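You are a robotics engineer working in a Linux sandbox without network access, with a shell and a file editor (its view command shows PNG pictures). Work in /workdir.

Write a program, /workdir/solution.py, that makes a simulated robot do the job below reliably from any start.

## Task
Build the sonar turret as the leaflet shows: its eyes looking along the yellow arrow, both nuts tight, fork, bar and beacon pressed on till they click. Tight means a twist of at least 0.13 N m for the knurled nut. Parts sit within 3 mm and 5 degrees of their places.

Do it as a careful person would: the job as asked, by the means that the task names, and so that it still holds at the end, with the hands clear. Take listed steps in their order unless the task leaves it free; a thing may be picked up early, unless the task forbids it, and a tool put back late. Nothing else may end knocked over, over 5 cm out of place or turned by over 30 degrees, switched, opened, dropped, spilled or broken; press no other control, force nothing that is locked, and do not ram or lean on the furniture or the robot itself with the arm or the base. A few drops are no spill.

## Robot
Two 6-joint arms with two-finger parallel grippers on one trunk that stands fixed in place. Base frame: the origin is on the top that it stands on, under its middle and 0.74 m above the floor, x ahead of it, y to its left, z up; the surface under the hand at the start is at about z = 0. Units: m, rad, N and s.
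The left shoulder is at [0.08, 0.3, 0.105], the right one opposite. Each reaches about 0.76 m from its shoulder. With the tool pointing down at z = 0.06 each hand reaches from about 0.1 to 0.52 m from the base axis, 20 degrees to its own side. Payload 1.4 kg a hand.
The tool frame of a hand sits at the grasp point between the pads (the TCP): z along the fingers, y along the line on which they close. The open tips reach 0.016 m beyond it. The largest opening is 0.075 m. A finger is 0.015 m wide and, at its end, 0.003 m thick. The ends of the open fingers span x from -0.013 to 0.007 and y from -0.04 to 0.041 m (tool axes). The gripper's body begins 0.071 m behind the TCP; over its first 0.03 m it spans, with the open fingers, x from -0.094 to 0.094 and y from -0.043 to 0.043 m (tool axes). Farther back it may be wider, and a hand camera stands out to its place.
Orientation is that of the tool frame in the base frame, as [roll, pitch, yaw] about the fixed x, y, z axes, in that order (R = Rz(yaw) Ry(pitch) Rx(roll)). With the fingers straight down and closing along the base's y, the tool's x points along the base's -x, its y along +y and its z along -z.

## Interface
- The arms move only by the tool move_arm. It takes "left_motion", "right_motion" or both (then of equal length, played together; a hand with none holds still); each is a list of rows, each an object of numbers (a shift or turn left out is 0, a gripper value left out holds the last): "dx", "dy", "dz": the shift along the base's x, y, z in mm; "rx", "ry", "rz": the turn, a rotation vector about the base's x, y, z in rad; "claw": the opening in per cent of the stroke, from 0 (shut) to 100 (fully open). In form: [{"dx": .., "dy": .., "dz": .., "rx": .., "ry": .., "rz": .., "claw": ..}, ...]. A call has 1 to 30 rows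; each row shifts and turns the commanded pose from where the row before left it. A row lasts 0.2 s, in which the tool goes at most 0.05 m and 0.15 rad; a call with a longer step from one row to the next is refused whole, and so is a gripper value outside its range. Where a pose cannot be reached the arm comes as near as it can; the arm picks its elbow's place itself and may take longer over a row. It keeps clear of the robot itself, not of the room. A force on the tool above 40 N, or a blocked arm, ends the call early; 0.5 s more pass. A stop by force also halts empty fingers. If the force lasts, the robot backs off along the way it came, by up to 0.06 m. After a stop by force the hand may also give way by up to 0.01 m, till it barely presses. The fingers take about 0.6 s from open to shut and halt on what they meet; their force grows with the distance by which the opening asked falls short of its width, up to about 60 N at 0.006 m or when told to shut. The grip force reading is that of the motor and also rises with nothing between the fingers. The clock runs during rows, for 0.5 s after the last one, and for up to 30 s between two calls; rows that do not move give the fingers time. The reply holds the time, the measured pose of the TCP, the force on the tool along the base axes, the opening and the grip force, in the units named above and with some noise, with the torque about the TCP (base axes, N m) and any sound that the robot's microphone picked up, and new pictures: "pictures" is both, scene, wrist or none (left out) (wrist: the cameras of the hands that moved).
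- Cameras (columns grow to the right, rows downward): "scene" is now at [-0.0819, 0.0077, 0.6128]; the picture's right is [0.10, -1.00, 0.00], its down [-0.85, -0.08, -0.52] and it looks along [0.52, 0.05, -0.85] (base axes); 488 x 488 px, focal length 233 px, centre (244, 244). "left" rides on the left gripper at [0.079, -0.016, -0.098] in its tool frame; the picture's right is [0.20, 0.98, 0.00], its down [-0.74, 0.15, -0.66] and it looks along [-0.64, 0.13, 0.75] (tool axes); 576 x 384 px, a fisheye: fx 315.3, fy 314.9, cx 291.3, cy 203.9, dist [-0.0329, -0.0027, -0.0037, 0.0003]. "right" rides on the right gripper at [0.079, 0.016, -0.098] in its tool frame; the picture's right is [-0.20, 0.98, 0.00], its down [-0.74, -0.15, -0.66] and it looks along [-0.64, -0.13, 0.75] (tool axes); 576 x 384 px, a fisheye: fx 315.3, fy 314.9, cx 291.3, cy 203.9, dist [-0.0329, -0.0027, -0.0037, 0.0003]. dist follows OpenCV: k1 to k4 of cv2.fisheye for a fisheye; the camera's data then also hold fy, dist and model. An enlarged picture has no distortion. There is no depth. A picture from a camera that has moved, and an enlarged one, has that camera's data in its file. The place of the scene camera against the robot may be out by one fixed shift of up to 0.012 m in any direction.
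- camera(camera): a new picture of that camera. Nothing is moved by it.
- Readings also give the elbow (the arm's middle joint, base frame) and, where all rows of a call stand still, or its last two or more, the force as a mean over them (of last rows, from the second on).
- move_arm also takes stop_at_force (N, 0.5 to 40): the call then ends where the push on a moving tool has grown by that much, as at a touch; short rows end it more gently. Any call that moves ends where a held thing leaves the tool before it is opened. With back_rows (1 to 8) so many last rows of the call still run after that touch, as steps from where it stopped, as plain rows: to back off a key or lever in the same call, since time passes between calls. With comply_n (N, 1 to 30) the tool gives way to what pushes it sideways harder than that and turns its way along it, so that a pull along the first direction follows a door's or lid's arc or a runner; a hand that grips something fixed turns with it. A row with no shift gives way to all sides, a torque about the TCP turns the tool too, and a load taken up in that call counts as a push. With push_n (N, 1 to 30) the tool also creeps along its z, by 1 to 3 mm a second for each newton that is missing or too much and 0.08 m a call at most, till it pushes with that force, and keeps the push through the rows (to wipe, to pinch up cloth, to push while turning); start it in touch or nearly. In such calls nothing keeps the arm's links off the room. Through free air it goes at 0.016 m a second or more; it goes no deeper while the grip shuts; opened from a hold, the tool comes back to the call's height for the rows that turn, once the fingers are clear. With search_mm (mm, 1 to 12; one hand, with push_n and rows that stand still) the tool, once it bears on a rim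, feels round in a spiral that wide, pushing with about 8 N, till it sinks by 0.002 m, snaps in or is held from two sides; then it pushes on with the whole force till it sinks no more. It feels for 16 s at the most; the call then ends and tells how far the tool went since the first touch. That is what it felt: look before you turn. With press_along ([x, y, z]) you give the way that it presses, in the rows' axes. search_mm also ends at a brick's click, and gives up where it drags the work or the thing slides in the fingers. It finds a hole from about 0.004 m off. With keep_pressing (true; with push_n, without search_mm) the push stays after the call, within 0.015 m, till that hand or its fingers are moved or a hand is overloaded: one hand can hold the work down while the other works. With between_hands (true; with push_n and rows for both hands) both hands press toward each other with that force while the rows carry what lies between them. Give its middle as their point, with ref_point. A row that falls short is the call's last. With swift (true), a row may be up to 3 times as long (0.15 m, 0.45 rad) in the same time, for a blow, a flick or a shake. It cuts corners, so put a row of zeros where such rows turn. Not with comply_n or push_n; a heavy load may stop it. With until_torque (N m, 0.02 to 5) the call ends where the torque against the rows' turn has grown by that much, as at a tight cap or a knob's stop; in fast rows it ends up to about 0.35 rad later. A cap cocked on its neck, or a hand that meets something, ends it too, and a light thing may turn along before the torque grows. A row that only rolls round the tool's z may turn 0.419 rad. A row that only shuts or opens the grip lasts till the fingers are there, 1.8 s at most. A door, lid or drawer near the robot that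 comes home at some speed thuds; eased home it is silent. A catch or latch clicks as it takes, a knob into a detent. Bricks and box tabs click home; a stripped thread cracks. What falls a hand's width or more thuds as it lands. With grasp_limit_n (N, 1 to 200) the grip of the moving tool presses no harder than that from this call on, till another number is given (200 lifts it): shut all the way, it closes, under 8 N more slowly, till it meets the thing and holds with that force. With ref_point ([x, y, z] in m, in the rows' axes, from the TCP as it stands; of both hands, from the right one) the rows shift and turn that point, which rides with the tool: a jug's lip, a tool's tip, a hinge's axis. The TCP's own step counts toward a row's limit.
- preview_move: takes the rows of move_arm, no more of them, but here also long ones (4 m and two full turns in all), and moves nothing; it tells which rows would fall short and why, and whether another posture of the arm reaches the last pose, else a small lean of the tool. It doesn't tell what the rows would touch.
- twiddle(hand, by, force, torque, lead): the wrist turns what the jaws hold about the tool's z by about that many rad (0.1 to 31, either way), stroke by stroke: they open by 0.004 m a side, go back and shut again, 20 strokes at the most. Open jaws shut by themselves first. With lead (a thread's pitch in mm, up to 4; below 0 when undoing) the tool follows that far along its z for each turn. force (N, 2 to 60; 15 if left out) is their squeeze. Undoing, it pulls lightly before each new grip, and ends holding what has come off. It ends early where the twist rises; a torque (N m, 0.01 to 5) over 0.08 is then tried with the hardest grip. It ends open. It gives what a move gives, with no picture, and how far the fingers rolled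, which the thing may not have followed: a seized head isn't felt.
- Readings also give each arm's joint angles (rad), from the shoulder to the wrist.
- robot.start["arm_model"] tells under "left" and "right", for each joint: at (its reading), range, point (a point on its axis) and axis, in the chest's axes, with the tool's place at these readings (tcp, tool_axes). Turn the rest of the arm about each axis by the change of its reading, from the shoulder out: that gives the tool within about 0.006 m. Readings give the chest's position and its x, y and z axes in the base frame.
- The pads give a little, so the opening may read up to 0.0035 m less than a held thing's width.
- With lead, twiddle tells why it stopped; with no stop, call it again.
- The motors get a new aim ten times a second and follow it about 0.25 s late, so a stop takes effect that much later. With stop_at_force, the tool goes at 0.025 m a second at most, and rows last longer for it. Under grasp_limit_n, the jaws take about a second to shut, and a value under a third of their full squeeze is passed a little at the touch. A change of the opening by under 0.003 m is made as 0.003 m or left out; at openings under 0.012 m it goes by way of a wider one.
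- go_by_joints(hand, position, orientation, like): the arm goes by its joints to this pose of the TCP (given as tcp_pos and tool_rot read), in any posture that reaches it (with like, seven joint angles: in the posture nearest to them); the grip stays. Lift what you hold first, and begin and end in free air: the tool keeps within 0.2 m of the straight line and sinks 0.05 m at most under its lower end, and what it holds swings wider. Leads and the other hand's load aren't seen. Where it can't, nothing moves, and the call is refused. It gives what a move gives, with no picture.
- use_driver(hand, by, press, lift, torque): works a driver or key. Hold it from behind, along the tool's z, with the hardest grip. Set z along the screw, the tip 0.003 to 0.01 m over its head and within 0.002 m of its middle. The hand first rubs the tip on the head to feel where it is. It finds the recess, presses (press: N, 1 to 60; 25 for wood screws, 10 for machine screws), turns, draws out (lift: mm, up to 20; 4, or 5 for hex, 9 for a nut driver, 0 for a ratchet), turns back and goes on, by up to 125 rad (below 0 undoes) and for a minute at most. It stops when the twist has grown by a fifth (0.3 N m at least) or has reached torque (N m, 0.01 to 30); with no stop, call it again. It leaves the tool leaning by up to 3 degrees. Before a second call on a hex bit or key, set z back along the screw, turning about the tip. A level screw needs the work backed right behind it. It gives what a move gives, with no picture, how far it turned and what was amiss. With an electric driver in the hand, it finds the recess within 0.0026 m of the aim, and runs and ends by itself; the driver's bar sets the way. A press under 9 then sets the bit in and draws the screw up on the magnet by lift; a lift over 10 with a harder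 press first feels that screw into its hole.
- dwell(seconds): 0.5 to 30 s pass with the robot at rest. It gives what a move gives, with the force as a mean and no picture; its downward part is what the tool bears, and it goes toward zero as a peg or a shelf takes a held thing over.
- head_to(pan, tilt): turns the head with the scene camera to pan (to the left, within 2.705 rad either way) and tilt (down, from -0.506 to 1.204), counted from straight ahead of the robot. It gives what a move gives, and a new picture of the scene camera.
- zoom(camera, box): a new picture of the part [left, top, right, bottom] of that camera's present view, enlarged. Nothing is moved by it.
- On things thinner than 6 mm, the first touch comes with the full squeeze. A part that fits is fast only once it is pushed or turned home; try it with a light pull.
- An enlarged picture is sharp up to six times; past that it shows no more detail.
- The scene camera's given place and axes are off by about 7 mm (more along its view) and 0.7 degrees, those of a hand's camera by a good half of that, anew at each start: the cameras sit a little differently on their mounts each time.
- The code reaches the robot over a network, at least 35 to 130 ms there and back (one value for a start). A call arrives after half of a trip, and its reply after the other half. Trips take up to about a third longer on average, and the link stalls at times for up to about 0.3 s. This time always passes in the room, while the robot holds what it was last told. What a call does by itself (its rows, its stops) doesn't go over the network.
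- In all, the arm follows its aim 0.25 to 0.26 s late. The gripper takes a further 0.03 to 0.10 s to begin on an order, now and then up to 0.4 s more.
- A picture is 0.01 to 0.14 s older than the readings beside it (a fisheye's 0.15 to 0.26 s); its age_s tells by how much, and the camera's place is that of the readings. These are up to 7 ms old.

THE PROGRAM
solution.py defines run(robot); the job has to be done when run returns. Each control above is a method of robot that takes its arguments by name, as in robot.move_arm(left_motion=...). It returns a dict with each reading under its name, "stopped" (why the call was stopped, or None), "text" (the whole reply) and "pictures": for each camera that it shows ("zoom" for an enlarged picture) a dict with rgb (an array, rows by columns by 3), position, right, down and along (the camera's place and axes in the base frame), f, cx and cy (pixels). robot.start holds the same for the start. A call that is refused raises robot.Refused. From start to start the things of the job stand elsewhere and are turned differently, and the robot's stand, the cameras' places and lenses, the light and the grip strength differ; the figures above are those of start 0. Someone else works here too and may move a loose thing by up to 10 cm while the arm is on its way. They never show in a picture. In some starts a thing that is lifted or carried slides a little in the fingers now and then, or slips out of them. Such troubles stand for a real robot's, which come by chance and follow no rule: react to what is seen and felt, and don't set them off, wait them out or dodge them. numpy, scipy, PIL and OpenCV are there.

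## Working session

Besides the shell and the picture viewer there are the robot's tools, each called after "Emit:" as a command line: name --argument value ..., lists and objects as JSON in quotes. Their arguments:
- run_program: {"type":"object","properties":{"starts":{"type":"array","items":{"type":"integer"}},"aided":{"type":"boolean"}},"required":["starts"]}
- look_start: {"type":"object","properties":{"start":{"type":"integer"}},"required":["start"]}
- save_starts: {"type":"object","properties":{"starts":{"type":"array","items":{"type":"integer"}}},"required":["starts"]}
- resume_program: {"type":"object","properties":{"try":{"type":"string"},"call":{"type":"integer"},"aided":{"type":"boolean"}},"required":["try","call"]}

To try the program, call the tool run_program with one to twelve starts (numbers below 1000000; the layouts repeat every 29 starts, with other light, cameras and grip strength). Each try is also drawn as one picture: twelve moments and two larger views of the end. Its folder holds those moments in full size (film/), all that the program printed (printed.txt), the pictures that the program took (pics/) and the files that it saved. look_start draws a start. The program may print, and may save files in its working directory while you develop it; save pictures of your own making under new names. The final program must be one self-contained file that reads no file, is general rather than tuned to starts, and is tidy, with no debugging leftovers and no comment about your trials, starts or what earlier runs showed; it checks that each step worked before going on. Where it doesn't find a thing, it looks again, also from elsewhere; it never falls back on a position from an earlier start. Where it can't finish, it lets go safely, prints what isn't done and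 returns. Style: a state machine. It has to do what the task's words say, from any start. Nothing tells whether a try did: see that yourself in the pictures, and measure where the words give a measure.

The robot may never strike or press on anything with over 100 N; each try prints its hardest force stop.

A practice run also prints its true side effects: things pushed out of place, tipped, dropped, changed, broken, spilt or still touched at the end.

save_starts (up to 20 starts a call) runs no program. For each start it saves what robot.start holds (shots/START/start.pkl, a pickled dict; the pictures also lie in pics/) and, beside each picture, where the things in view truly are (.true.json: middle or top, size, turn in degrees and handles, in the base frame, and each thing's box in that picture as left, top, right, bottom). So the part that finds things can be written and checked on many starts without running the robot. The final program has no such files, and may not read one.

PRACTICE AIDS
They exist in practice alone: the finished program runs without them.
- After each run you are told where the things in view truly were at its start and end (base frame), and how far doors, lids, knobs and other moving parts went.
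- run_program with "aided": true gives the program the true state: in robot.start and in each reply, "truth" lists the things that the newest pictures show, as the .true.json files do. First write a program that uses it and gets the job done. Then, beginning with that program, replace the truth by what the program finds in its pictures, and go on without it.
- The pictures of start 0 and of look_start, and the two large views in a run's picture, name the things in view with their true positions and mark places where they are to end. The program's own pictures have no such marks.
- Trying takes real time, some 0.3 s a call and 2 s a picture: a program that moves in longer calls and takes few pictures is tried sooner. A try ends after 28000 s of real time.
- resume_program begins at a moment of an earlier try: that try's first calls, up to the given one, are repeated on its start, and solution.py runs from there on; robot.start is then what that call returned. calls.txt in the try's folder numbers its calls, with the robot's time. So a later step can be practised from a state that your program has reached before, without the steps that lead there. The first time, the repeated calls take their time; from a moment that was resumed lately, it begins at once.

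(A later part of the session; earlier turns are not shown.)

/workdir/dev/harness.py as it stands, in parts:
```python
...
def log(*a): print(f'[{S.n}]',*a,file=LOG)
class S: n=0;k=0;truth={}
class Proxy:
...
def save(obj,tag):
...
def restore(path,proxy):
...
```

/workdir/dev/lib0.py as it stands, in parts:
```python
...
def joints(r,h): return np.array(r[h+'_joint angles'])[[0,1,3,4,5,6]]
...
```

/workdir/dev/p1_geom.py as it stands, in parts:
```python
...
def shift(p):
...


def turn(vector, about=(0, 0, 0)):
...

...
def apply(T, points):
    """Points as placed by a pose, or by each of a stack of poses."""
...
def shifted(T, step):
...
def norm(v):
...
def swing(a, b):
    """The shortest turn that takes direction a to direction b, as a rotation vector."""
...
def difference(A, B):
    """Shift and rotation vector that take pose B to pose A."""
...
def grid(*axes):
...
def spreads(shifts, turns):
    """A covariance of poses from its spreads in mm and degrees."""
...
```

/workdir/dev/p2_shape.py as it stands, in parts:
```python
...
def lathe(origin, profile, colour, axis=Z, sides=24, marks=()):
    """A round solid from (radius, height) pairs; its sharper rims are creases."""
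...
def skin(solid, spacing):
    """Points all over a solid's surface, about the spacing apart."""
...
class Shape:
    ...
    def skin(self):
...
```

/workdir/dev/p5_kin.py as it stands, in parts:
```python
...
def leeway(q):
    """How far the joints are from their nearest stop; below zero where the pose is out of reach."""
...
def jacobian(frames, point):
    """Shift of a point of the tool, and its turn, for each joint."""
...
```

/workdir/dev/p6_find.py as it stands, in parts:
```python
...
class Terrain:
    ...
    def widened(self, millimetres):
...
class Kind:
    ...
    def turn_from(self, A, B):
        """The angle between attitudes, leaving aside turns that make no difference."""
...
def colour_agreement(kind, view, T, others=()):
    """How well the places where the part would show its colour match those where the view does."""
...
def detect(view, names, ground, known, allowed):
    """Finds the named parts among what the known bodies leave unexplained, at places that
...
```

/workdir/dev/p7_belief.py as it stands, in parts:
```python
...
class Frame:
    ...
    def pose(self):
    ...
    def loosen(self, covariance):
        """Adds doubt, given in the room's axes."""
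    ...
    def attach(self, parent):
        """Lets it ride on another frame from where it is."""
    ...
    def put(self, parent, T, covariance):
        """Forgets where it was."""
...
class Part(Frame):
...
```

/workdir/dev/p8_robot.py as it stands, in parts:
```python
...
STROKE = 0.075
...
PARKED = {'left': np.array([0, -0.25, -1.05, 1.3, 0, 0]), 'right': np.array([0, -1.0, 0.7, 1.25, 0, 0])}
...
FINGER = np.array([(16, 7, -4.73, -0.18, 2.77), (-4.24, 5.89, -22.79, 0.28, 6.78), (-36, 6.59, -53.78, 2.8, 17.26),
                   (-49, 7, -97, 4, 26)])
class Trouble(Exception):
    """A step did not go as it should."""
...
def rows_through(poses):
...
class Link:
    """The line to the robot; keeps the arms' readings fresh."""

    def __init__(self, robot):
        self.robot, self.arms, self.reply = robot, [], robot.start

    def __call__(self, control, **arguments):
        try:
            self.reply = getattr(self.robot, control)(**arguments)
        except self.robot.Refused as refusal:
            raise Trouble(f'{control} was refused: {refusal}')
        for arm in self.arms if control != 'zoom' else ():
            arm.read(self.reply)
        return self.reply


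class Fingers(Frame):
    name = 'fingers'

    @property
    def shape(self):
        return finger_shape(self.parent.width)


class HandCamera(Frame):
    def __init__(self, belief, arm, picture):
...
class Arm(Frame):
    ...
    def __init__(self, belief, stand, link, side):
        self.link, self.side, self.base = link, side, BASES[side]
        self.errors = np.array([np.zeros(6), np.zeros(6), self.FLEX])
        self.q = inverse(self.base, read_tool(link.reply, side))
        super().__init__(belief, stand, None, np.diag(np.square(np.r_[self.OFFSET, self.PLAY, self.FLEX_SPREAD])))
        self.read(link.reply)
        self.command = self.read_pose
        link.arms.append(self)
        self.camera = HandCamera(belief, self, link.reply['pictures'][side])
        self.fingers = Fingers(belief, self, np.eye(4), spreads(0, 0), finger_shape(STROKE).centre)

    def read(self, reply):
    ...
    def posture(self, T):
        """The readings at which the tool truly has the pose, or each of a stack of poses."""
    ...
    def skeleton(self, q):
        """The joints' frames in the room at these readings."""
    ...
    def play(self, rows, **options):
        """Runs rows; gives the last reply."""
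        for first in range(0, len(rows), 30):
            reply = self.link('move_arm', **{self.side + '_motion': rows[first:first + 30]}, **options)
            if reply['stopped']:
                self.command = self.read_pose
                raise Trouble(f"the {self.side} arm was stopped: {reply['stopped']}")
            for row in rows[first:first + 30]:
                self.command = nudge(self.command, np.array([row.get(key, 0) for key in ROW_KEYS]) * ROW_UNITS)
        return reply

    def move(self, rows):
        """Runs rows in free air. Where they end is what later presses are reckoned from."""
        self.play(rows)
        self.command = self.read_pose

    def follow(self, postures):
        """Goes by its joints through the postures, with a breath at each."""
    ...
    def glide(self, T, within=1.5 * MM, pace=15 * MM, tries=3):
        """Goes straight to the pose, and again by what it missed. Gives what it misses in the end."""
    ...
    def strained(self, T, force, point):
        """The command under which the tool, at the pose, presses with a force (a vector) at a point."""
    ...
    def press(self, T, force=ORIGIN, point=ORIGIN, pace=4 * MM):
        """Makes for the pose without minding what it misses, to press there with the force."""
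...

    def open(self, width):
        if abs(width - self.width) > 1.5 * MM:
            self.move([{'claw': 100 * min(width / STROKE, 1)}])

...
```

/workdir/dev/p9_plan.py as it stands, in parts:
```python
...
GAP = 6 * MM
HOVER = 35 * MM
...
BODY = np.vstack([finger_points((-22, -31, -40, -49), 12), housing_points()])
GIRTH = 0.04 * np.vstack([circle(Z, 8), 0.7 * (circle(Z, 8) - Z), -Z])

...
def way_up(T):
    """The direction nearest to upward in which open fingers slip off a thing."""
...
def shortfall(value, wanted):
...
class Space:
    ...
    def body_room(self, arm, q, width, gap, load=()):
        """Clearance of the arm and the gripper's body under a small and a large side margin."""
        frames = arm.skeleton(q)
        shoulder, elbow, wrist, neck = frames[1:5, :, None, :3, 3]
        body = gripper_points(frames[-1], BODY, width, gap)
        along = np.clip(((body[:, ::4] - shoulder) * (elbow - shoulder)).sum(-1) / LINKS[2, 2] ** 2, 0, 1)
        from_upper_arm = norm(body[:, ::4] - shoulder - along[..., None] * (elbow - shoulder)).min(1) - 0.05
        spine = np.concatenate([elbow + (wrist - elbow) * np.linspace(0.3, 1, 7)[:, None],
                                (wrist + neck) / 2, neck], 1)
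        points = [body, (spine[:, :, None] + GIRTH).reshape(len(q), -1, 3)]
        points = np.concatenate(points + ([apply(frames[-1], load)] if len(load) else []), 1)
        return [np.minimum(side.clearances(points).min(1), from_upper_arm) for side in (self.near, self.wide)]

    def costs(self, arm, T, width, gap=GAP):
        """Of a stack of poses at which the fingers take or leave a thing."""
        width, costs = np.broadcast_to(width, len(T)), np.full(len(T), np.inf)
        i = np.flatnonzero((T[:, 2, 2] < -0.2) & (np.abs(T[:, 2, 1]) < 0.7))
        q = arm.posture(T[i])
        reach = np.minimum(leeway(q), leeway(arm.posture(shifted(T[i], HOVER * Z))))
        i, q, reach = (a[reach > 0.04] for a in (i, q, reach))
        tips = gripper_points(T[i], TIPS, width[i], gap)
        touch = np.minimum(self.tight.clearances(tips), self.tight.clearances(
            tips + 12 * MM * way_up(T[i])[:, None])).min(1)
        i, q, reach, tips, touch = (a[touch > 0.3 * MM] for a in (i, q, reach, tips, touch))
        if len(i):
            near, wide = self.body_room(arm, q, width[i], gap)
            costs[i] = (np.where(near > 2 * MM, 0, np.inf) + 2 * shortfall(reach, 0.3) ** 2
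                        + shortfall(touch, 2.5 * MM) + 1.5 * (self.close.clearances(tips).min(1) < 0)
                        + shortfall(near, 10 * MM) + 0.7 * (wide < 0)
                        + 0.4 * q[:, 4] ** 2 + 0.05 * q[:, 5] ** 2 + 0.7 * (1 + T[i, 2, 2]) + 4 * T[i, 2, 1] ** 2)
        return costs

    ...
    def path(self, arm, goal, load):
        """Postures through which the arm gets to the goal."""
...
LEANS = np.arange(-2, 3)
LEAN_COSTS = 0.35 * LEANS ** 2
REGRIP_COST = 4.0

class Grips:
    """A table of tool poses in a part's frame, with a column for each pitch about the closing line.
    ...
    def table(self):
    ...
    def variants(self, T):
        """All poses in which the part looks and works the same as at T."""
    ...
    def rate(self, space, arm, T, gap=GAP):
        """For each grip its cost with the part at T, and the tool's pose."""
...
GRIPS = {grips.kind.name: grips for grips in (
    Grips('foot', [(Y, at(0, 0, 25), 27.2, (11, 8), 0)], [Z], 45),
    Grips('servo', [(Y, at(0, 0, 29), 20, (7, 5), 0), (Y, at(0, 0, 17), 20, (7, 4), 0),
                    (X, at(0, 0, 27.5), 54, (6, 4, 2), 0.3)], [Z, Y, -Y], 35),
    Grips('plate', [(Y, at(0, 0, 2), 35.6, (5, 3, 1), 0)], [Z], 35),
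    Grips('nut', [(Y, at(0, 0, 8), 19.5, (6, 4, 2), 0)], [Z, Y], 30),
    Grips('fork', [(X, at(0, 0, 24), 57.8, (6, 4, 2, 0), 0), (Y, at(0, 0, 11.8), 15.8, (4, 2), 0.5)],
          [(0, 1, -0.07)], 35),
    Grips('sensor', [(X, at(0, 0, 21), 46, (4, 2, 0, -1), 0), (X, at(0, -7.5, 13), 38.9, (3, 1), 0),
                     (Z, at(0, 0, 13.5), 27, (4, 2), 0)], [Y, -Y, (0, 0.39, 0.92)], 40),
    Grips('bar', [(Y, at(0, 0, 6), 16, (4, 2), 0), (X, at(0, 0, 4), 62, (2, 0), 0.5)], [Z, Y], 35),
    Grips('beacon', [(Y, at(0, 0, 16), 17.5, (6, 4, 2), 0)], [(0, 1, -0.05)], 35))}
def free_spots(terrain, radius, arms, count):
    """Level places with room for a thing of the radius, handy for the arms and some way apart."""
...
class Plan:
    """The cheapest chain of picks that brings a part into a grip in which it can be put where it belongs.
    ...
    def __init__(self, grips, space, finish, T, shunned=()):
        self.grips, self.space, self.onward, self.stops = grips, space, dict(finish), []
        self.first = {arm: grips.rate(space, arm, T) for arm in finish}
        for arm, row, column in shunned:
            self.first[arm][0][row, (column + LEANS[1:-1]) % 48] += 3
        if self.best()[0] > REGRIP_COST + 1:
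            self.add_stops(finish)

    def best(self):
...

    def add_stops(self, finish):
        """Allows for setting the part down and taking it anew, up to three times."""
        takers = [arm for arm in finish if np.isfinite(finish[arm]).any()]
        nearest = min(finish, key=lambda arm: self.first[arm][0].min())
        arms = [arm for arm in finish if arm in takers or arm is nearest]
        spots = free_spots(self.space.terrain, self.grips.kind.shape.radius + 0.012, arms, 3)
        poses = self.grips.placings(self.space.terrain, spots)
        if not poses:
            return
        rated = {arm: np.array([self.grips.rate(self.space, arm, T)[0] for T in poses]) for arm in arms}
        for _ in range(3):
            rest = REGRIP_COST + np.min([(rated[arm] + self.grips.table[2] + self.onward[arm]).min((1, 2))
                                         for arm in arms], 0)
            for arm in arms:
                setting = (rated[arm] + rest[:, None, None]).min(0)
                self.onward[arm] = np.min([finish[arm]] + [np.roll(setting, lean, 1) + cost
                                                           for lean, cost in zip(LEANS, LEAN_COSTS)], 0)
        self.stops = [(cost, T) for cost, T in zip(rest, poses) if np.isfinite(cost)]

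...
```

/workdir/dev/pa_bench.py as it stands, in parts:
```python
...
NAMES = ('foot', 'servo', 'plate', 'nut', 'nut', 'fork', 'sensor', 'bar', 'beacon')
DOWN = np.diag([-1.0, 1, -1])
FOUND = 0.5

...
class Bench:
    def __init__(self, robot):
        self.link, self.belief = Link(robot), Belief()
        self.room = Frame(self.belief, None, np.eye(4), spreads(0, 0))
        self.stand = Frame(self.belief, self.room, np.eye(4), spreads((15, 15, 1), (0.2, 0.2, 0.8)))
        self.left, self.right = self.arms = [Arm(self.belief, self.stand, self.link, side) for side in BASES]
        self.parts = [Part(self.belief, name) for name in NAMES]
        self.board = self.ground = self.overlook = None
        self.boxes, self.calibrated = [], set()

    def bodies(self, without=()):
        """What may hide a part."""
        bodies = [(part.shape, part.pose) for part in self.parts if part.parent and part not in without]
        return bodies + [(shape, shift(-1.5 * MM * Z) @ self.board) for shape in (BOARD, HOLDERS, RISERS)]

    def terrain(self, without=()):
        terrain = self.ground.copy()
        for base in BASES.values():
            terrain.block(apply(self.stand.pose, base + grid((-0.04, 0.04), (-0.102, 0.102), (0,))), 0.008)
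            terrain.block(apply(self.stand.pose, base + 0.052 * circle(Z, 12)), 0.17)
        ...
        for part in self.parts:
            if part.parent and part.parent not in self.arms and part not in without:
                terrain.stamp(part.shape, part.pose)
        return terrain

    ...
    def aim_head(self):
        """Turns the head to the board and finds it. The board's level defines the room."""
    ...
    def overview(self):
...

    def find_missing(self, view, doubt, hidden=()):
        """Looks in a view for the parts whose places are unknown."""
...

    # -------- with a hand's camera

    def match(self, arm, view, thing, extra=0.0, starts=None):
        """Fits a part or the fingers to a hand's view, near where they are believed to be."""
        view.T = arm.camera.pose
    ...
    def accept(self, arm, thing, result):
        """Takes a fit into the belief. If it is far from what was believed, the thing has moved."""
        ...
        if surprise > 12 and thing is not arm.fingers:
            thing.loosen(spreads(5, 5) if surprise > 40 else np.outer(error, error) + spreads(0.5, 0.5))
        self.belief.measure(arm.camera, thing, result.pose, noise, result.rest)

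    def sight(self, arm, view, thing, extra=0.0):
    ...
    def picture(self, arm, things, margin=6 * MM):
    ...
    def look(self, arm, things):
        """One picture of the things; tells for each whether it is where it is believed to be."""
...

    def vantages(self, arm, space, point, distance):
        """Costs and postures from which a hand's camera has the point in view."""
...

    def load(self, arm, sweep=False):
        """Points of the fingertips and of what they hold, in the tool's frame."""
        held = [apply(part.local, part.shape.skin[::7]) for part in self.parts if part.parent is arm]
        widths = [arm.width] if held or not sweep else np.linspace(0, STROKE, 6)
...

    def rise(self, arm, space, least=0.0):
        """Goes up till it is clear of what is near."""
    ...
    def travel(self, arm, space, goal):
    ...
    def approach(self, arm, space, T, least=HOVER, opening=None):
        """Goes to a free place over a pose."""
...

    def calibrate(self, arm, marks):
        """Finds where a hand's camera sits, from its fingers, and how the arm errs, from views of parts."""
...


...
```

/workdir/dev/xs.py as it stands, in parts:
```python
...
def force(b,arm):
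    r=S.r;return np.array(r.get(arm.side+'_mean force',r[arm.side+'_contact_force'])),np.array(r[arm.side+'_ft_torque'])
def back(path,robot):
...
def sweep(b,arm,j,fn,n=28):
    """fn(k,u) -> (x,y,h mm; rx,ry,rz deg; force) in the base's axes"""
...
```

```bash
cd /workdir
python - <<'E'
s=open('dev/p9_plan.py').read()
s=s.replace("""GIRTH = 0.04""","""WRIST = np.vstack([skin(lathe(at(74), [(31, 30), (31, 86)], 'black', sides=8), 22 * MM),
                   grid((30, 50), (-22, 22), (40, 86)) * MM])
GIRTH = 0.04""")
s=s.replace("""points = [body, (spine[:, :, None] + GIRTH).reshape(len(q), -1, 3)]""","""points = [body, apply(frames[3], WRIST), (spine[:, :, None] + GIRTH).reshape(len(q), -1, 3)]""")
s=s.replace("""        self.grips, self.space, self.onward, self.stops = grips, space, dict(finish), []
        self.first = {arm: grips.rate(space, arm, T) for arm in finish}
        for arm, row, column in shunned:
            self.first[arm][0][row, (column + LEANS[1:-1]) % 48] += 3
        if self.best()[0] > REGRIP_COST + 1:
            self.add_stops(finish)
""","""        self.grips, self.space, self.finish, self.onward, self.stops = grips, space, finish, dict(finish), []
        self.first = {arm: grips.rate(space, arm, T) for arm in finish}
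        for arm, row, column in shunned:
            self.first[arm][0][row, (column + LEANS) % 48] += 3
        for arm in finish:
            self.first[arm][0][:] += 0 if np.isfinite(finish[arm]).any() else HELPER_COST
        if self.best()[0] > REGRIP_COST + 1:
            self.add_stops()
""")
s=s.replace("""    def add_stops(self, finish):
        \"\"\"Allows for setting the part down and taking it anew, up to three times.\"\"\"
""","""    def add_stops(self):
        \"\"\"Allows for setting the part down and taking it anew, up to three times.\"\"\"
        finish = self.finish
""")
s=s.replace("REGRIP_COST = 4.0","REGRIP_COST, HELPER_COST = 4.0, 3.0")
s=s.replace("""(X, at(0, 0, 27.5), 54, (6, 4, 2), 0.3)], [Z, Y, -Y], 35)""","""(X, at(0, 0, 27.5), 54, (6, 4, 2), 0.3), (X, at(0, 0, 14), 40, (6, 3), 0.3),
                    (Z, at(-8, 0, 18.3), 36.6, (6, 3), 0.5)], [Z, Y, -Y], 35)""")
s=s.replace("""Grips('nut', [(Y, at(0, 0, 8), 19.5, (6, 4, 2), 0)]""","""Grips('nut', [(Y, at(0, 0, 8), 19.5, (6, 4, 2), 0)]""")
s=s.replace("""(X, at(0, 0, 4), 62, (2, 0), 0.5)], [Z, Y], 35)""","""(X, at(0, 0, 4), 62, (2, 0), 0.5),
                  (Z, at(0, 0, 8), 16, (5, 2), 0.5)], [Z, Y], 35)""")
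s=s.replace("""(Y, at(0, 0, 11.8), 15.8, (4, 2), 0.5)],
          [(0, 1, -0.07)], 35)""","""(Y, at(0, 0, 11.8), 15.8, (4, 2), 0.5),
                   (Z, at(0, 0, 6.9), 13.8, (4, 2), 1)], [(0, 1, -0.07)], 35)""")
open('dev/p9_plan.py','w').write(s)

s=open('dev/p7_belief.py').read()
s=s.replace('''    @property
    def middle(self):''','''    @property
    def known(self):
        return True

    @property
    def middle(self):''')
s+='''
    @property
    def known(self):
        return bool(self.parent) and self.parent.known
'''
open('dev/p7_belief.py','w').write(s)

s=open('dev/p8_robot.py').read()
s=s.replace("""        self.robot, self.arms, self.reply = robot, [], robot.start
""","""        self.robot, self.arms, self.reply, self.snaps = robot, [], robot.start, 0
""").replace('''"""The line to the robot; keeps the arms' readings fresh."""''','''"""The line to the robot; keeps the arms' readings fresh and counts the snaps that are heard."""''')
s=s.replace("""        for arm in self.arms if control != 'zoom' else ():
""","""        self.snaps += any(sound in str(self.reply.get('heard')) for sound in ('snap', 'click'))
        for arm in self.arms if control != 'zoom' else ():
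""")
s=s.replace("        self.command = self.read_pose\n        link.arms","        self.command, self.gripping = self.read_pose, False\n        link.arms")
s=s.replace("""            if reply['stopped']:
                self.command = self.read_pose
                raise Trouble(f"the {self.side} arm was stopped: {reply['stopped']}")
""","""            if reply['stopped'] or 'leant on' in reply['text']:
                self.command = self.read_pose
                raise Trouble(f"the {self.side} arm was stopped: {reply['stopped'] or 'it touched something'}")
""")
s=s.replace('''    def move(self, rows):
        """Runs rows in free air. Where they end is what later presses are reckoned from."""
        self.play(rows)''','''    def move(self, rows, **options):
        """Runs rows in free air. Where they end is what later presses are reckoned from."""
        self.play(rows, **options)''')
a=s.index("    def open(self")
s=s[:a]+'''    def trace(self, poses, forces, point):
        """Presses on its way through the poses, one a row."""
        commands = [self.strained(T, force, point) for T, force in zip(poses, forces)]
        return self.play(rows_through([self.command] + commands) + [{}] * 2)

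    def open(self, width):
        if self.gripping or abs(width - self.width) > 1.5 * MM:
            self.gripping = False
            self.move([{'claw': 100 * min(width / STROKE, 1)}])

    def shut(self, force, width):
        """Grips a thing of the width."""
        self.gripping = True
        self.play([{'claw': 0}], grasp_limit_n=force)
        if not -4 * MM < self.width - width < 2.5 * MM:
            raise Trouble(f'the {self.side} fingers closed to {self.width / MM:.0f} mm, not {width / MM:.0f} mm')
'''
open('dev/p8_robot.py','w').write(s)

s=open('dev/pa_bench.py').read()
s=s.replace("self.parts = [Part(self.belief, name) for name in NAMES]","self.parts = [Part(self.belief, name) for name in NAMES]\n        self.foot = self.parts[0]")
s=s.replace("for part in self.parts if part.parent and part not in without]","for part in self.parts if part.known and part not in without]")
s=s.replace("if part.parent and part.parent not in self.arms and part not in without:","if part.known and part.parent not in self.arms and part not in without:")
a=s.index("    def find_missing(");b=s.index("    # -------- with a hand's camera")
s=s[:a]+'''    def find(self, view, parts, doubt, hidden=(), ground=None):
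        """Looks in a view for parts that are lost or may have moved. Gives those that it finds."""
        known = [(part.shape, part.pose) for part in self.parts if part.known and part not in parts]
        known += [(HOLDERS, self.board), *hidden]
        found = []
        for name, T, _ in detect(view, [part.name for part in parts], ground or self.ground, known, self.may_lie_at):
            middle = apply(T, SHAPES[name].centre)
            part = min((part for part in parts if part.name == name and part not in found),
                       key=lambda part: norm(part.middle - middle) if part.known else 0.02)
            if not part.known or norm(part.middle - middle) > 8 * MM:
                part.put(self.room, T, doubt)
            found.append(part)
        return found

    def survey(self, view):
        """Brings the places of the foot and of all loose parts up to date."""
        foot = self.foot
        if not foot.known or colour_agreement(foot.kind, view, foot.pose, self.bodies([foot])) < 0.45:
            self.find(view, [foot], spreads(1.5, 3))
        self.find(view, [part for part in self.parts[1:] if part.parent in (None, self.room)], spreads(2, 4))
        if lost := [part for part in self.parts[1:] if not part.parent]:
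            self.find(view, lost, spreads(4, 10), ground=self.terrain())

'''+s[b:]
s=s.replace("thing.loosen(spreads(5, 5) if surprise > 40 else np.outer(error, error) + spreads(0.5, 0.5))","thing.loosen(np.outer(error, error) * surprise / 12 + (spreads(5, 5) if surprise > 40 else spreads(0.5, 0.5)))")
a=s.index("    def vantages(")
s=s[:a]+'''    def identify(self, arm, part):
        """Looks at a loose part, which may lie otherwise than believed. Tells whether it was found."""
        for widely in (False, True):
            if widely:
                part.parent = None
                if not self.look_round(arm, [part], part.middle):
                    return False
            view = self.picture(arm, [part], 10 * MM)
            result = self.match(arm, view, part, spreads(1.5, 4), [part.pose @ twin for twin in part.kind.twins])
            if result.share > (FOUND if widely else CLEAR):
                if part.kind.turn_from(result.pose, part.pose) > 15 * DEG:
                    part.put(self.room, result.pose, spreads(4, 10))
                self.accept(arm, part, result)
                return True
        part.parent = None
        return False

    def look_round(self, arm, parts, point):
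        """Looks for lost parts in a wide picture round a point. Gives those that it finds."""
        view, fingers = arm.camera.view(point[None], 0.2), [(arm.fingers.shape, arm.pose)]
        return (self.find(view, parts, spreads((5, 5, 2), 8), fingers)
                or self.find(view, parts, spreads(5, 10), fingers, self.terrain()))

    def look_in_hand(self, arm, part):
        """Finds how a part sits in the fingers, where it may have slid or swung."""
        if self.look(arm, [part])[0]:
            return True
        view = self.picture(arm, [part], 15 * MM)
        pads = apply(arm.pose, 0.01 * Z)
        starts = [turn(angle * DEG * arm.pose[:3, 1], pads) @ part.pose for angle in range(-90, 91, 15)]
        result = self.match(arm, view, part, spreads(3, 6), starts)
        if result.share > CLEAR:
            part.put(arm, result.pose, spreads(2, 5))
            self.accept(arm, part, result)
        return result.share > CLEAR

'''+s[a:]
s=s.replace("FOUND = 0.5","FOUND, CLEAR = 0.5, 0.66")
s=s.replace("        self.boxes, self.calibrated = [], set()\n","        self.boxes = []\n")
s=s.replace("""        held = [apply(part.local, part.shape.skin[::7]) for part in self.parts if part.parent is arm]""","""        held = [apply(part.local, part.shape.skin[::7]) for part in self.parts if part.parent is arm]""")
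s=s.replace('''    def calibrate(self''','''    def park(self, arm):
        if np.abs(arm.q - PARKED[arm.side]).max() > 0.2:
            self.travel(arm, self.space(), PARKED[arm.side])

    def calibrate(self''')
open('dev/pa_bench.py','w').write(s)
E
cat > dev/pb_hands.py <<'E'
from pa_bench import *


# ---------------------------------------------------------------- the joints of the turret

Push = collections.namedtuple('Push', 'spot opening yaws')

# Ways to feel for an opening: amplitudes along x and y (mm) and about z (degrees), their periods (rows)
# and phases (turns), and the heights over the entry at which the search begins and ends (mm).
Sweep = collections.namedtuple('Sweep', 'amplitudes periods phases heights force')
CIRCLING = Sweep((5, 5, 0), (6, 6, 9), (0.25, 0, 0), (2, -4), 2)
WEAVING = Sweep((3, 5, 1), (13, 5, 8), (0, 0, 0), (0.5, -3.5), 1)
AIMS = ((0, 0), (0.8, 0), (-0.8, 0), (0, 0.8), (0, -0.8), (0.4, 0))


class Joint:
    """Where a part belongs: at the seat, in the frame of its base. Coming from above, it meets the base at
    the height entry and is let go at the height release. Marks are the parts by which the seat is seen."""

    def __init__(self, title, part, base, seat, entry, release, marks, fastening=None, push=None, sweep=CIRCLING):
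        self.title, self.part, self.base, self.marks, self.grips = title, part, base, marks, GRIPS[part.name]
        self.home = self.seat = shift(seat * MM)
        self.entry, self.release = entry * MM, release * MM
        self.fastening, self.push, self.sweep = fastening, push, sweep
        self.done, self.mishaps, self.shunned = False, 0, []

    @property
    def up(self):
        return self.base.pose[:3, 2]

    def place(self, height=0.0):
        return self.base.pose @ shift(height * Z) @ self.seat

    def tool(self, height, x=0.0, y=0.0, yaw=0.0):
        """The pose of the hand that holds the part over its seat, off by x, y (mm) and yaw (degrees)."""
        off = shift(at(x, y) * MM + height * Z) @ self.seat @ turn(yaw * DEG * Z)
        return self.base.pose @ off @ inv(self.part.local)

    def offset(self):
        """How far the part is from its seat, in the base's axes."""
        T = inv(self.base.pose) @ self.part.pose
        if self.part.kind.is_round:
            return np.r_[T[:3, 3] - self.seat[:3, 3], swing(Z, T[:3, 2])]
        return min((difference(T, seat) for seat in self.grips.variants(self.seat)), key=lambda e: norm(e[3:]))

    def within(self, height):
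        """Whether the part stands straight over its seat, lower than the height."""
        e = self.offset()
        return e[2] < height and norm(e[:2]) < 3 * MM and norm(e[3:]) < 6 * DEG


def leaflet(foot, servo, plate, first_nut, second_nut, fork, sensor, bar, beacon):
    """The joints in the order in which they are made."""
    along, across, any_way = (90, 270), (0, 180), range(0, 360, 30)
    nuts = [Joint(title, nut, foot, at(POCKET_X + s * STUD_SPAN, 0, 45), 11.2, 4.7, [foot, plate], 'screw')
            for title, nut, s in (('the first nut', first_nut, 1), ('the second nut', second_nut, -1))]
    return [Joint('the servo', servo, foot, at(POCKET_X, 0, 12.3), 19.7, 1, [foot],
                  push=Push(at(-7, 0, 36.6), 2, any_way)),
            Joint('the plate', plate, foot, at(POCKET_X, 0, 41), 15.2, 1, [servo, foot],
                  push=Push(at(0, 0, 4), 26, across)),
            *nuts,
            Joint('the fork', fork, foot, at(0, 0, 51.5), 6.9, 1, [foot, servo], 'snap',
                  Push(at(0, 0, 13.8), 10, along)),
            Joint('the sensor', sensor, fork, at(0, 0, 13.8), 28, 17, [servo, fork],
                  push=Push(at(0, 0, 27), 14, along), sweep=WEAVING),
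            Joint('the bar', bar, fork, at(0, 0, 41.8), 5.6, 1, [sensor, fork], 'snap',
                  Push(at(0, 0, 8), 26, along)),
            Joint('the beacon', beacon, bar, at(0, 0, 10.4), 5.6, 1, [fork, bar], 'snap',
                  Push(at(0, 0, 30.8), 2, any_way))]


# ---------------------------------------------------------------- what the hands do

NUT_GRIP, NUT_WIDTH, NUT_HEIGHT = 50, 19.5 * MM, 22 * MM
SNUG, TIGHT = 0.14, 0.22


class Hands(Bench):
    def take(self, arm, part, tool, width):
        """From over a part, takes it with the tool at the pose, and lifts it."""
        hold, up = inv(part.pose) @ tool, way_up(tool)
        arm.glide(shifted(tool, up * 0.012), 2 * MM, 0.02, 2)
        if not self.look(arm, [part])[0]:
            raise Trouble(f'the {part.name} is no longer seen between the fingers')
        arm.glide(shifted(part.pose @ hold, up * 0.006), 1.5 * MM, 8 * MM, 1)
        arm.glide(part.pose @ hold, 1 * MM, 8 * MM, 2)
        arm.shut(GRIPS[part.name].force, width)
        axes = np.kron(np.eye(2), arm.pose[:3, :3])
        part.attach(arm)
        part.loosen(axes @ spreads((0.7, 2, 0.7), (3, 3, 3)) @ axes.T)
        self.belief.measure(arm, part, arm.pose @ inv(hold), axes @ spreads((5, 0.4, 5), (1.5, 10, 1.5)) @ axes.T)
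        self.rise(arm, self.space(), 0.02)

    def let_go(self, arm, part, base, T, doubt):
        """Eases off, opens and rises; the part is then believed to be at T."""
        arm.press(arm.pose)
        part.put(base, T, doubt)
        arm.open(arm.width + 8 * MM)
        self.rise(arm, self.space(), 0.02)

    def set_down(self, arm, part, tool, resting):
        self.approach(arm, self.space(), tool, 0.02)
        arm.glide(shifted(tool, 7 * MM * Z), 2 * MM, 0.012, 1)
        arm.press(shifted(tool, -3 * MM * Z))
        self.let_go(arm, part, self.room, resting, spreads((4, 4, 1), (3, 3, 8)))

    def put_away(self, arm, part):
        """Lays a part down on a free spot as it hangs, and gives it up for lost."""
        space = self.space()
        low = apply(arm.pose, self.load(arm))[:, 2].min()
        spots = free_spots(space.terrain, part.shape.radius + 0.012, [arm], 4)
        tools = np.array([turn(yaw * Z, spot) @ shifted(arm.pose, spot + 4 * MM * Z - (*part.middle[:2], low))
                          for spot in spots for yaw in np.arange(-3, 4) * 30 * DEG]).reshape(-1, 4, 4)
        costs = space.costs(arm, tools, arm.width, GAP / 2) if len(tools) else [np.inf]
        if np.isinf(min(costs)):
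            raise Trouble(f'there is no place to lay the {part.name} down')
        self.set_down(arm, part, tools[np.argmin(costs)], tools[np.argmin(costs)] @ part.local)

    def inspect(self, arm, joint):
        """Looks at a part and its seat. Tells whether the part was seen."""
        view = self.picture(arm, [joint.part, joint.marks[-1]], 3 * MM)
        if not any([self.sight(arm, view, mark) for mark in joint.marks]):
            if not self.sight(arm, self.picture(arm, [self.foot], 0.02), self.foot, spreads(8, 6)):
                self.foot.parent = None
                raise Trouble('the foot is not where it was')
        return self.sight(arm, view, joint.part)

    def wiggle(self, arm, joint, sweep, heights, aim=(0, 0), size=1.0, rows=27):
        """Sinks the held part from one height to another while it sways about the aim."""
        count = np.arange(rows)[:, None]
        fade = np.minimum(1, np.minimum((count + 1) / 2, (rows - 1 - count) / 3))
        sways = size * fade * sweep.amplitudes * np.sin(2 * np.pi * (count / sweep.periods + sweep.phases))
        poses = [joint.tool(height, *(sway + (*aim, 0))) for height, sway in zip(np.linspace(*heights, rows), sways)]
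        arm.trace(poses, -sweep.force * np.linspace(0, 1, rows)[:, None] ** 2 * joint.up, joint.part.pose[:3, 3])

    def offer(self, arm, joint):
        """Feels the held part into its opening, and lowers it to where it is let go."""
        for aim in AIMS:
            arm.glide(joint.tool(joint.entry + 9 * MM), 2 * MM, 8 * MM, 1)
            if not self.inspect(arm, joint):
                raise Trouble(f'{joint.title} is not seen in the fingers')
            arm.glide(joint.tool(joint.entry + 4 * MM, *aim), 0.7 * MM, 8 * MM, 2)
            self.wiggle(arm, joint, joint.sweep, joint.entry + np.array(joint.sweep.heights) * MM, aim)
            self.inspect(arm, joint)
            if joint.within(joint.entry - 2.5 * MM):
                for size in (0.3, 0.7):
                    if not joint.within(joint.release + 1.5 * MM):
                        self.wiggle(arm, joint, joint.sweep, (joint.offset()[2], joint.release), size=size, rows=12)
                if joint.within(joint.release + 3 * MM):
                    return
            arm.press(joint.tool(joint.entry + 9 * MM))
            arm.command = arm.read_pose
        raise Trouble(f'{joint.title} does not go in')

    def push(self, arm, joint, forces):
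        """Presses a part toward its seat with the fingertips, harder and harder until it snaps.
        The wrist stands right over the spot, where it does not give way."""
        part, (spot, opening, yaws), space = joint.part, joint.push, self.space()
        tools = []
        for yaw, pitch in grid(yaws, range(-20, 21, 5)) * DEG:
            corner = FINGER[0, 1 if pitch > 0 else 2] if pitch and not part.kind.is_round else FINGER[0, 1:3].mean()
            R = rot(yaw * Z) @ DOWN @ rot(-pitch * Y)
            tools.append(pose(R, (spot - R @ at(corner, 0, FINGER[0, 0])) * MM))
        poses = part.pose @ np.array(tools)
        costs = space.costs(arm, shifted(poses, 4 * MM * joint.up), opening * MM, 0, 0.015)
        for i in np.flatnonzero(np.isfinite(costs)):
            J = jacobian(arm.skeleton(arm.posture(poses[i])), apply(part.pose, spot * MM))
            costs[i] += 40 * norm(joint.up @ J[:3, 3:])
        if np.isinf(costs.min()):
            raise Trouble(f'{joint.title} cannot be pressed on')
        tool, snaps = tools[costs.argmin()], self.link.snaps
        self.approach(arm, space, part.pose @ tool, 0.015, opening * MM)
        if not self.inspect(arm, joint):
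            raise Trouble(f'{joint.title} is not seen on its seat')
        target = part.pose @ tool
        arm.glide(shifted(target, 4 * MM * joint.up), 1 * MM, 0.01)
        try:
            for force in forces:
                arm.press(target, -force * joint.up, apply(part.pose, spot * MM), 5 * MM)
                if self.link.snaps > snaps:
                    break
                if norm(difference(arm.pose, target)[:3]) > 9 * MM:
                    raise Trouble(f'the fingers slid off {joint.title}')
        finally:
            arm.press(shifted(target, 3 * MM * joint.up), pace=0.01)
        self.rise(arm, space, 0.02)
        return self.link.snaps > snaps

    def screw(self, arm, joint):
        """Turns a nut down stroke by stroke until it withstands the twist. Gives the twist (N m).
        The twist is read halfway through a stroke, where the wrist tells it best."""
        upright = joint.base.pose @ shift(joint.home[:3, 3] + NUT_HEIGHT * Z) @ pose(DOWN)
        spin, space = -arm.posture(upright)[5], self.space([joint.part])

        def tools(*angles, lift=0.0):
            axis = joint.base.pose @ shift(joint.home[:3, 3] + (NUT_HEIGHT + lift) * Z) @ pose(DOWN)
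            return np.array([axis @ turn((spin + angle) * Z) @ shift(-1.1 * MM * X) for angle in angles])

        def twist(start, end):
            poses = tools(*np.linspace(start, end, int(abs(end - start) / 0.13) + 2)[1:])
            reply = arm.trace(poses, [-2 * joint.up] * len(poses), joint.part.middle)
            return reply[arm.side + '_ft_torque'] @ joint.up

        angles = np.arange(-18, 19) / 10
        blocked = angles[np.isinf(space.costs(arm, tools(*angles, lift=4 * MM), NUT_WIDTH, 4 * MM, 0.015))]
        first = max(blocked[blocked <= 0], default=-1.9) + 0.1
        last = min(blocked[blocked >= 0], default=1.9) - 0.1
        if first > -0.3 or last < 0.5:
            raise Trouble(f'there is no room to turn {joint.title}')
        self.approach(arm, self.space(), tools(first)[0], 0.015, NUT_WIDTH + 9 * MM)
        for _ in range(int(70 / (last - first))):
            if not self.inspect(arm, joint):
                raise Trouble(f'{joint.title} is not seen on its stud')
            arm.glide(tools(first)[0], 1.2 * MM, 8 * MM, 2)
            arm.shut(NUT_GRIP, NUT_WIDTH)
            reached, twists = 0.0, [twist(first, 0.0)]
            while max(twists) > SNUG and len(twists) < 5:
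                twists.append(twist(reached, reached + 0.12))
                reached += 0.12
            tight = max(twists) > TIGHT and np.median(twists) > SNUG
            if not tight:
                twist(reached, last)
            arm.press(arm.pose)
            arm.open(NUT_WIDTH + 9 * MM)
            joint.part.loosen(spreads((0, 0, 0.5), 0))
            if tight:
                self.rise(arm, self.space(), 0.02)
                return max(twists)
            way_back = tools(*np.linspace(last, first, int((last - first) / 0.14) + 2), lift=4 * MM)
            arm.trace(way_back, np.zeros((len(way_back), 3)), ORIGIN)
            arm.command = arm.read_pose
        raise Trouble(f'{joint.title} does not get tight')
E
python - <<'E'
s=open('/workdir/dev/p9_plan.py').read()
s=s.replace('''    def costs(self, arm, T, width, gap=GAP):
        """Of a stack of poses at which the fingers take or leave a thing."""''','''    def costs(self, arm, T, width, gap=GAP, headroom=HOVER):
        """Of a stack of poses at which the fingers take or leave a thing."""''').replace("leeway(arm.posture(shifted(T[i], HOVER * Z))))","leeway(arm.posture(shifted(T[i], headroom * Z))))")
open('/workdir/dev/p9_plan.py','w').write(s)
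E
cat > dev/pc_job.py <<'E'
from pb_hands import *


# ---------------------------------------------------------------- where the turret is built

def site_costs(bench, terrain, sites):
    """How awkward it is to build the turret with its foot at each of a stack of level poses."""
    back = np.array([inv(site) for site in sites])
    costs = (norm(sites[:, :2, 3] - apply(bench.stand.pose, bench.left.base)[:2]) - 0.27) ** 2 / 0.06 ** 2
    costs += (np.maximum(apply(inv(bench.board), sites[:, :3, 3])[:, 1] + 0.01, 0) / 0.04) ** 2
    for part in bench.parts[1:]:
        if part.known:
            points = apply(back, apply(part.pose, part.shape.vertices[::5]))[..., :2]
            gap = norm(np.maximum(np.abs(points) - bench.foot.shape.high[:2], 0)).min(1)
            costs += 3 * shortfall(gap, 0.045) ** 2 + shortfall(norm(points).min(1), 0.13) ** 2
    return costs


def free_sites(bench, terrain):
    """Poses in which the foot would stand level and free."""
    base = apply(bench.stand.pose, bench.left.base) * (1, 1, 0)
    sites = np.array([pose(rot(yaw * DEG * Z), base + rot(bearing * DEG * Z) @ X * reach * MM) for reach, bearing, yaw
                      in grid(range(215, 330, 12), np.arange(-90, 50, 2.5), range(0, 180, 15))])
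    cells = terrain.cells(apply(sites, grid(np.linspace(-68, 68, 15), np.linspace(-40, 40, 9), (0,)) * MM))
    highest, lowest = (t.heights[cells[..., 0], cells[..., 1]] for t in (terrain.widened(9), terrain))
    free = (highest.max(1) - lowest.min(1) < MM) & (highest.max(1) < BOARD_TOP + MM)
    sites[:, 2, 3] = lowest.min(1) - bench.foot.shape.low[2]
    return sites[free & terrain.usable[cells[..., 0], cells[..., 1]].all(1)]


# ---------------------------------------------------------------- the state machine

MOST_MISHAPS, MOST_PICKS = 8, 12


class Job(Hands):
    """Each state is a method that does one step and gives the next state, or None at the end."""

    def __init__(self, robot):
        super().__init__(robot)
        self.joints = leaflet(*self.parts)
        self.arm, self.calibrated, self.plan = self.left, [], None
        self.site_tries, self.picks, self.mishaps, self.searched = 0, 0, 0, False

    def run(self):
        state = self.wake
        while state:
            try:
                state = state()
            except Trouble as trouble:
                print(f'{state.__name__}: {trouble}')
                self.mishaps += 1
                if state == self.give_up or self.board is None:
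                    break
                state = self.recover if self.mishaps <= MOST_MISHAPS else self.give_up
        undone = [joint.title for joint in self.joints if not joint.done]
        print('Not done: ' + ', '.join(undone) + '.' if undone else 'The turret is built.')

    @property
    def joint(self):
        return next((joint for joint in self.joints if not joint.done), None)

    @property
    def held(self):
        return next((part for part in self.parts if part.parent in self.arms), None)

    def use(self, arm, mark):
        """Changes over to an arm; before its first work it is measured against the mark."""
        if arm is not self.arm:
            self.park(self.arm)
            self.arm = arm
        if arm not in self.calibrated:
            if not self.calibrate(arm, [mark]):
                mark.parent = None
                raise Trouble(f'the {arm.side} hand does not see the {mark.name}')
            self.calibrated.append(arm)

    def wake(self):
        """Takes the arms out of the view and finds the board and the parts."""
        self.left.follow([np.array([0, -0.3, -0.1, 1.4, 0, 0]), PARKED['left']])
        self.right.follow([PARKED['right']])
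        self.survey(self.aim_head())
        return self.choose

    def choose(self):
        joint = self.joint
        if not joint:
            return self.finish
        if not self.foot.known:
            return self.search
        if not self.calibrated:
            return self.measure
        if self.held:
            return self.put_back if self.held is self.foot else self.deliver
        if joint.part.parent is joint.base:
            return self.fasten
        if not joint.part.known or not (self.searched or all(part.known for part in self.parts)):
            return self.search
        return self.settle if joint is self.joints[0] and self.site_tries < 3 else self.fetch

    def measure(self):
        """Measures the left arm against the foot, and again if the foot was moved meanwhile."""
        before, view = self.foot.pose, None
        self.use(self.left, self.foot)
        self.park(self.left)
        view = self.overview()
        if colour_agreement(self.foot.kind, view, before, self.bodies([self.foot])) < 0.6:
            self.foot.parent, self.calibrated = None, []
            self.stand.loosen(spreads((25, 25, 0), (0, 0, 1)))
            raise Trouble('the foot was moved')
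        return self.choose

    def search(self):
        """Looks for lost parts from above, then with the hands from near, starting where they were last."""
        sought = self.joint.part if self.foot.known else self.foot
        last = (sought if norm(sought.pose[:3, 3]) else self.foot).middle
        self.park(self.arm)
        self.survey(self.overview())
        spots = apply(self.board, grid(np.linspace(-0.33, 0.33, 7), np.linspace(-0.27, 0.1, 4), (0.01,)))
        for spot in sorted(spots, key=lambda spot: norm(spot - last)):
            lost = [part for part in self.parts if not part.parent]
            if not lost or self.searched and sought.known:
                break
            space = self.space()
            for arm in self.arms if not self.held else [self.arm]:
                costs, postures = self.vantages(arm, space, spot, 0.12)
                if len(costs):
                    self.park(self.arms[arm is self.left])
                    self.arm = arm
                    self.travel(arm, space, postures[costs.argmin()])
                    self.look_round(arm, lost, spot)
                    break
        self.searched = True
        if not sought.known:
            self.mishaps += 2
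            raise Trouble(f'the {sought.name} is nowhere to be seen')
        return self.choose

    def settle(self):
        """Moves the foot if it stands askew, too near to other parts or out of easy reach."""
        foot, grips, arm, space = self.foot, GRIPS['foot'], self.left, self.space([self.foot])
        self.site_tries += 1
        staying = site_costs(self, space.terrain, foot.pose[None])[0] + 10 * (foot.pose[2, 2] < np.cos(1.5 * DEG))
        sites = free_sites(self, space.terrain)
        costs = site_costs(self, space.terrain, sites) if len(sites) else []
        taking, tools = grips.rate(space, arm, foot.pose)
        options = [(staying + taking.min() * 2 - 1.5, None, None)]
        for i, half_turn in itertools.product(np.argsort(costs)[:12], (0, np.pi)):
            site = sites[i] @ turn(half_turn * Z)
            total = costs[i] + taking + grips.table[2] + grips.rate(space, arm, site, GAP / 2)[0]
            options.append((total.min(), np.unravel_index(total.argmin(), total.shape), site))
        _, grip, site = min(options, key=lambda option: option[0])
        if site is None:
            self.site_tries = 3
            return self.choose
        self.use(arm, foot)
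        if self.pick(arm, foot, grip, tools[grip]):
            self.look(arm, [foot])
            self.set_down(arm, foot, site @ inv(foot.local), site)
            self.identify(arm, foot)
        return self.choose

    def pick(self, arm, part, grip, tool):
        """Takes a part with the grip, unless it turns out to lie otherwise. Tells whether it did."""
        grips = GRIPS[part.name]
        width = grips.table[1][grip]
        self.approach(arm, self.space(), tool, opening=width + 2 * GAP)
        if not self.identify(arm, part):
            return False
        costs, tools = grips.rate(self.space([part]), arm, part.pose)
        moved = difference(tools[grip], tool)
        if np.isinf(costs[grip]) or norm(moved[:3]) > 0.02 or norm(moved[3:]) > 20 * DEG:
            return False
        self.take(arm, part, tools[grip], width)
        return True

    def fetch(self):
        """Picks the next part up, so that it gets to its seat with the fewest changes of grip."""
        joint, space = self.joint, self.space([self.joint.part])
        self.picks += 1
        if self.picks > MOST_PICKS:
            print(f'{joint.title} cannot be brought into a fit grip')
            return self.give_up
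        placing = joint.grips.rate(space, self.left, joint.place(joint.release), GAP / 2)[0]
        self.plan = Plan(joint.grips, space, {self.left: placing, self.right: placing + np.inf},
                         joint.part.pose, joint.shunned)
        cost, arm, grip, tool = self.plan.best()
        if np.isinf(cost):
            raise Trouble(f'there is no way to take {joint.title}')
        self.use(arm, joint.part)
        joint.shunned.append((arm, *grip))
        if self.pick(arm, joint.part, grip, tool):
            joint.shunned.clear()
        else:
            joint.shunned.pop()
        return self.choose

    def deliver(self):
        """Carries the held part over its seat, or sets it down to be taken in a better grip."""
        joint, part, arm, space = self.joint, self.held, self.arm, self.space()
        if not self.look_in_hand(arm, part):
            return self.put_back
        seats = joint.grips.variants(joint.home)
        costs = space.costs(arm, joint.base.pose @ shifted(seats, joint.release * Z) @ inv(part.local),
                            arm.width, GAP / 2) + (0 if arm is self.left else np.inf)
        if np.isinf(costs.min()) and not self.plan.stops:
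            self.plan.add_stops()
        cost, tool, resting = self.plan.set_down(arm, part.local, arm.width)
        if np.isinf(min(cost, costs.min())):
            return self.put_back
        if cost < costs.min():
            self.set_down(arm, part, tool, resting)
            self.identify(arm, part)
            return self.choose
        joint.seat = seats[costs.argmin()]
        self.approach(arm, space, joint.tool(joint.entry + 0.012), 0.0)
        self.look(arm, joint.marks)
        return self.insert

    def put_back(self):
        part = self.held
        self.put_away(self.arm, part)
        self.identify(self.arm, part)
        return self.choose

    def insert(self):
        joint = self.joint
        self.offer(self.arm, joint)
        joint.seat = joint.home
        resting = joint.place(joint.release if joint.fastening else 0.0)
        self.let_go(self.arm, joint.part, joint.base, resting, spreads((1, 1, 2 + joint.release / MM / 3), 2))
        return self.fasten

    def fasten(self):
        """Checks that the part sits in its place, and presses or screws it home."""
        joint, arm = self.joint, self.arm
        if not self.inspect(arm, joint):
            joint.part.parent = None
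            raise Trouble(f'{joint.title} did not stay on its seat')
        if not joint.within(joint.entry - 1.5 * MM) or abs(joint.offset()[5]) > 3.5 * DEG:
            joint.part.attach(self.room)
            raise Trouble(f'{joint.title} sits askew')
        if joint.fastening == 'screw':
            print(f'{joint.title} withstood {self.screw(arm, joint):.2f} N m')
        elif joint.fastening == 'snap':
            if not self.push(arm, joint, (9, 16, 21, 26, 31)):
                raise Trouble(f'{joint.title} did not click')
        elif not joint.within(2 * MM):
            self.push(arm, joint, (4, 8))
            joint.part.loosen(spreads((0, 0, 5), 1))
            if not (self.inspect(arm, joint) and joint.within(2.5 * MM)):
                raise Trouble(f'{joint.title} does not go down')
        axes = np.kron(np.eye(2), joint.base.pose[:3, :3])
        joint.part.put(joint.base, joint.place(), axes @ spreads((0.5, 0.5, 0.3), (0.4, 0.4, 1.5)) @ axes.T)
        self.inspect(arm, joint)
        joint.done, self.picks, self.mishaps = True, 0, 0
        return self.choose

    def recover(self):
        """Gets the hand clear after a mishap, keeping what it still holds."""
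        arm, part = self.arm, self.held
        arm.play([{}] * 2)
        if part and arm.width < 8 * MM:
            part.attach(self.room)
            part.parent = None
        if arm.gripping and not self.held:
            arm.open(arm.width + 10 * MM)
        self.rise(arm, self.space(), 0.02)
        return self.choose

    def give_up(self):
        if self.held:
            self.put_away(self.arm, self.held)
        return self.finish

    def finish(self):
        self.park(self.arm)


def run(robot):
    Job(robot).run()
E
cat > dev/devsol.py <<'E'
import os;os.environ['OMP_NUM_THREADS']='1';os.environ['OPENBLAS_NUM_THREADS']='1'
import sys;sys.path.insert(0,'/workdir/dev')
import watch
RESUME=None
def run(robot):watch.go(robot,RESUME)
E
cat > dev/watch.py <<'E'
"""dev: runs the Job with logging"""
import functools,traceback,builtins
from harness import *
import pc_job,pb_hands,p9_plan,pa_bench
from pc_job import *
cv2.setNumThreads(1)
def wrap(cls,name,before=None,after=None):
    f=getattr(cls,name)
    @functools.wraps(f)
    def g(self,*a,**k):
        if before:before(self,*a,**k)
        r=f(self,*a,**k)
        if after:after(self,r,*a,**k)
        return r
    setattr(cls,name,g)
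def clock():return getattr(S,'r',{}).get('clock',0)
def pp(T):return f'{np.round(T[:3,3]*1e3)} up{np.round(T[2,:3],2)} yaw {np.degrees(np.arctan2(T[1,0],T[0,0])):.0f}'
for n in 'wake measure search settle fetch deliver put_back insert fasten recover give_up finish'.split():
    wrap(Job,n,lambda s,n=n:log(f'== {n} {s.joint and s.joint.title} t={clock():.0f} cpu={time.process_time():.0f}'))
def ck(s):
    if s.joint and not s.held and s.joint.part.parent is not s.joint.base and getattr(S,'ckj',None) is not s.joint and s.calibrated:
        S.ckj=s.joint;save(s,s.joint.part.name)
wrap(Job,'choose',ck)
def best(s,r):
    if getattr(S,'lastplan',None)!=(id(s),len(s.stops)) and (s.stops or r[0]<=REGRIP_COST+1):S.lastplan=(id(s),len(s.stops));log(f'plan {r[0]:.2f} {r[1].side}',tuple(map(int,r[2])),'toolz',r[3][:3,2],'stops',len(s.stops))
wrap(Plan,'best',None,best)
wrap(Bench,'find',None,lambda s,r,view,parts,*a,**k:[log('  find',p.name,pp(p.pose) if p in r else 'NOT FOUND') for p in parts])
wrap(Bench,'survey',lambda s,v:cv2.imwrite(f'survey{S.n:03d}.jpg',v.rgb[...,::-1]))
def lr(s,r,arm,parts,point):
    os.makedirs('fits',exist_ok=True)
wrap(Bench,'identify',None,lambda s,r,arm,p:log('  identify',p.name,r,pp(p.pose)))
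wrap(Arm,'shut',None,lambda s,r,f,w:log(f'  shut {s.width*1e3:.1f}/{w*1e3:.1f}') if f!=NUT_GRIP else None)
wrap(Hands,'set_down',lambda s,arm,p,tool,T:log('  set_down',p.name,pp(T),'toolz',tool[:3,2]))
wrap(Hands,'wiggle',None,lambda s,r,arm,j,*a,**k:log('  wiggle',j.offset()*U))
wrap(Hands,'inspect',None,lambda s,r,arm,j:log('  inspect',r,j.offset()*U))
wrap(Hands,'offer',lambda s,arm,j:log('  offer toolz',arm.pose[:3,2],'q',arm.q))
def tr(s,r,poses,forces,point):
    if s.gripping and abs(s.width-.019)<.002 and abs(s.q[5])<.7 and np.allclose(forces[0],forces[-1]):log(f"  twist {r[s.side+'_ft_torque'][2]:.2f} roll {s.q[5]:.2f}")
wrap(Arm,'trace',None,tr)
def pr(s,r,T,force=ORIGIN,point=ORIGIN,pace=0):
    if norm(force)>3:log(f'  press {norm(force):.0f}',difference(s.pose,T)[:3]*1e3,r.get(s.side+'_mean force'))
wrap(Arm,'press',None,pr)
pc_job.print=lambda *a:(log('PRINT',*a),builtins.print(*a))
def go(robot,resume=None):
    try:
        if resume:
            job=restore(resume,Proxy(robot));S.r=robot.start;S.ckj=job.joint
            for arm in job.arms:arm.read(robot.start);arm.command=arm.read_pose
            job.wake=job.choose
        else:job=Job(Proxy(robot))
        job.run()
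        log('END',clock())
    except Exception:
        log('CRASH',traceback.format_exc()[-900:])
E
cp dev/devsol.py solution.py; cd dev; python -c "import watch" && rm -f log.txt; rm -f fit_*.pkl
```

```text
(no output)
```

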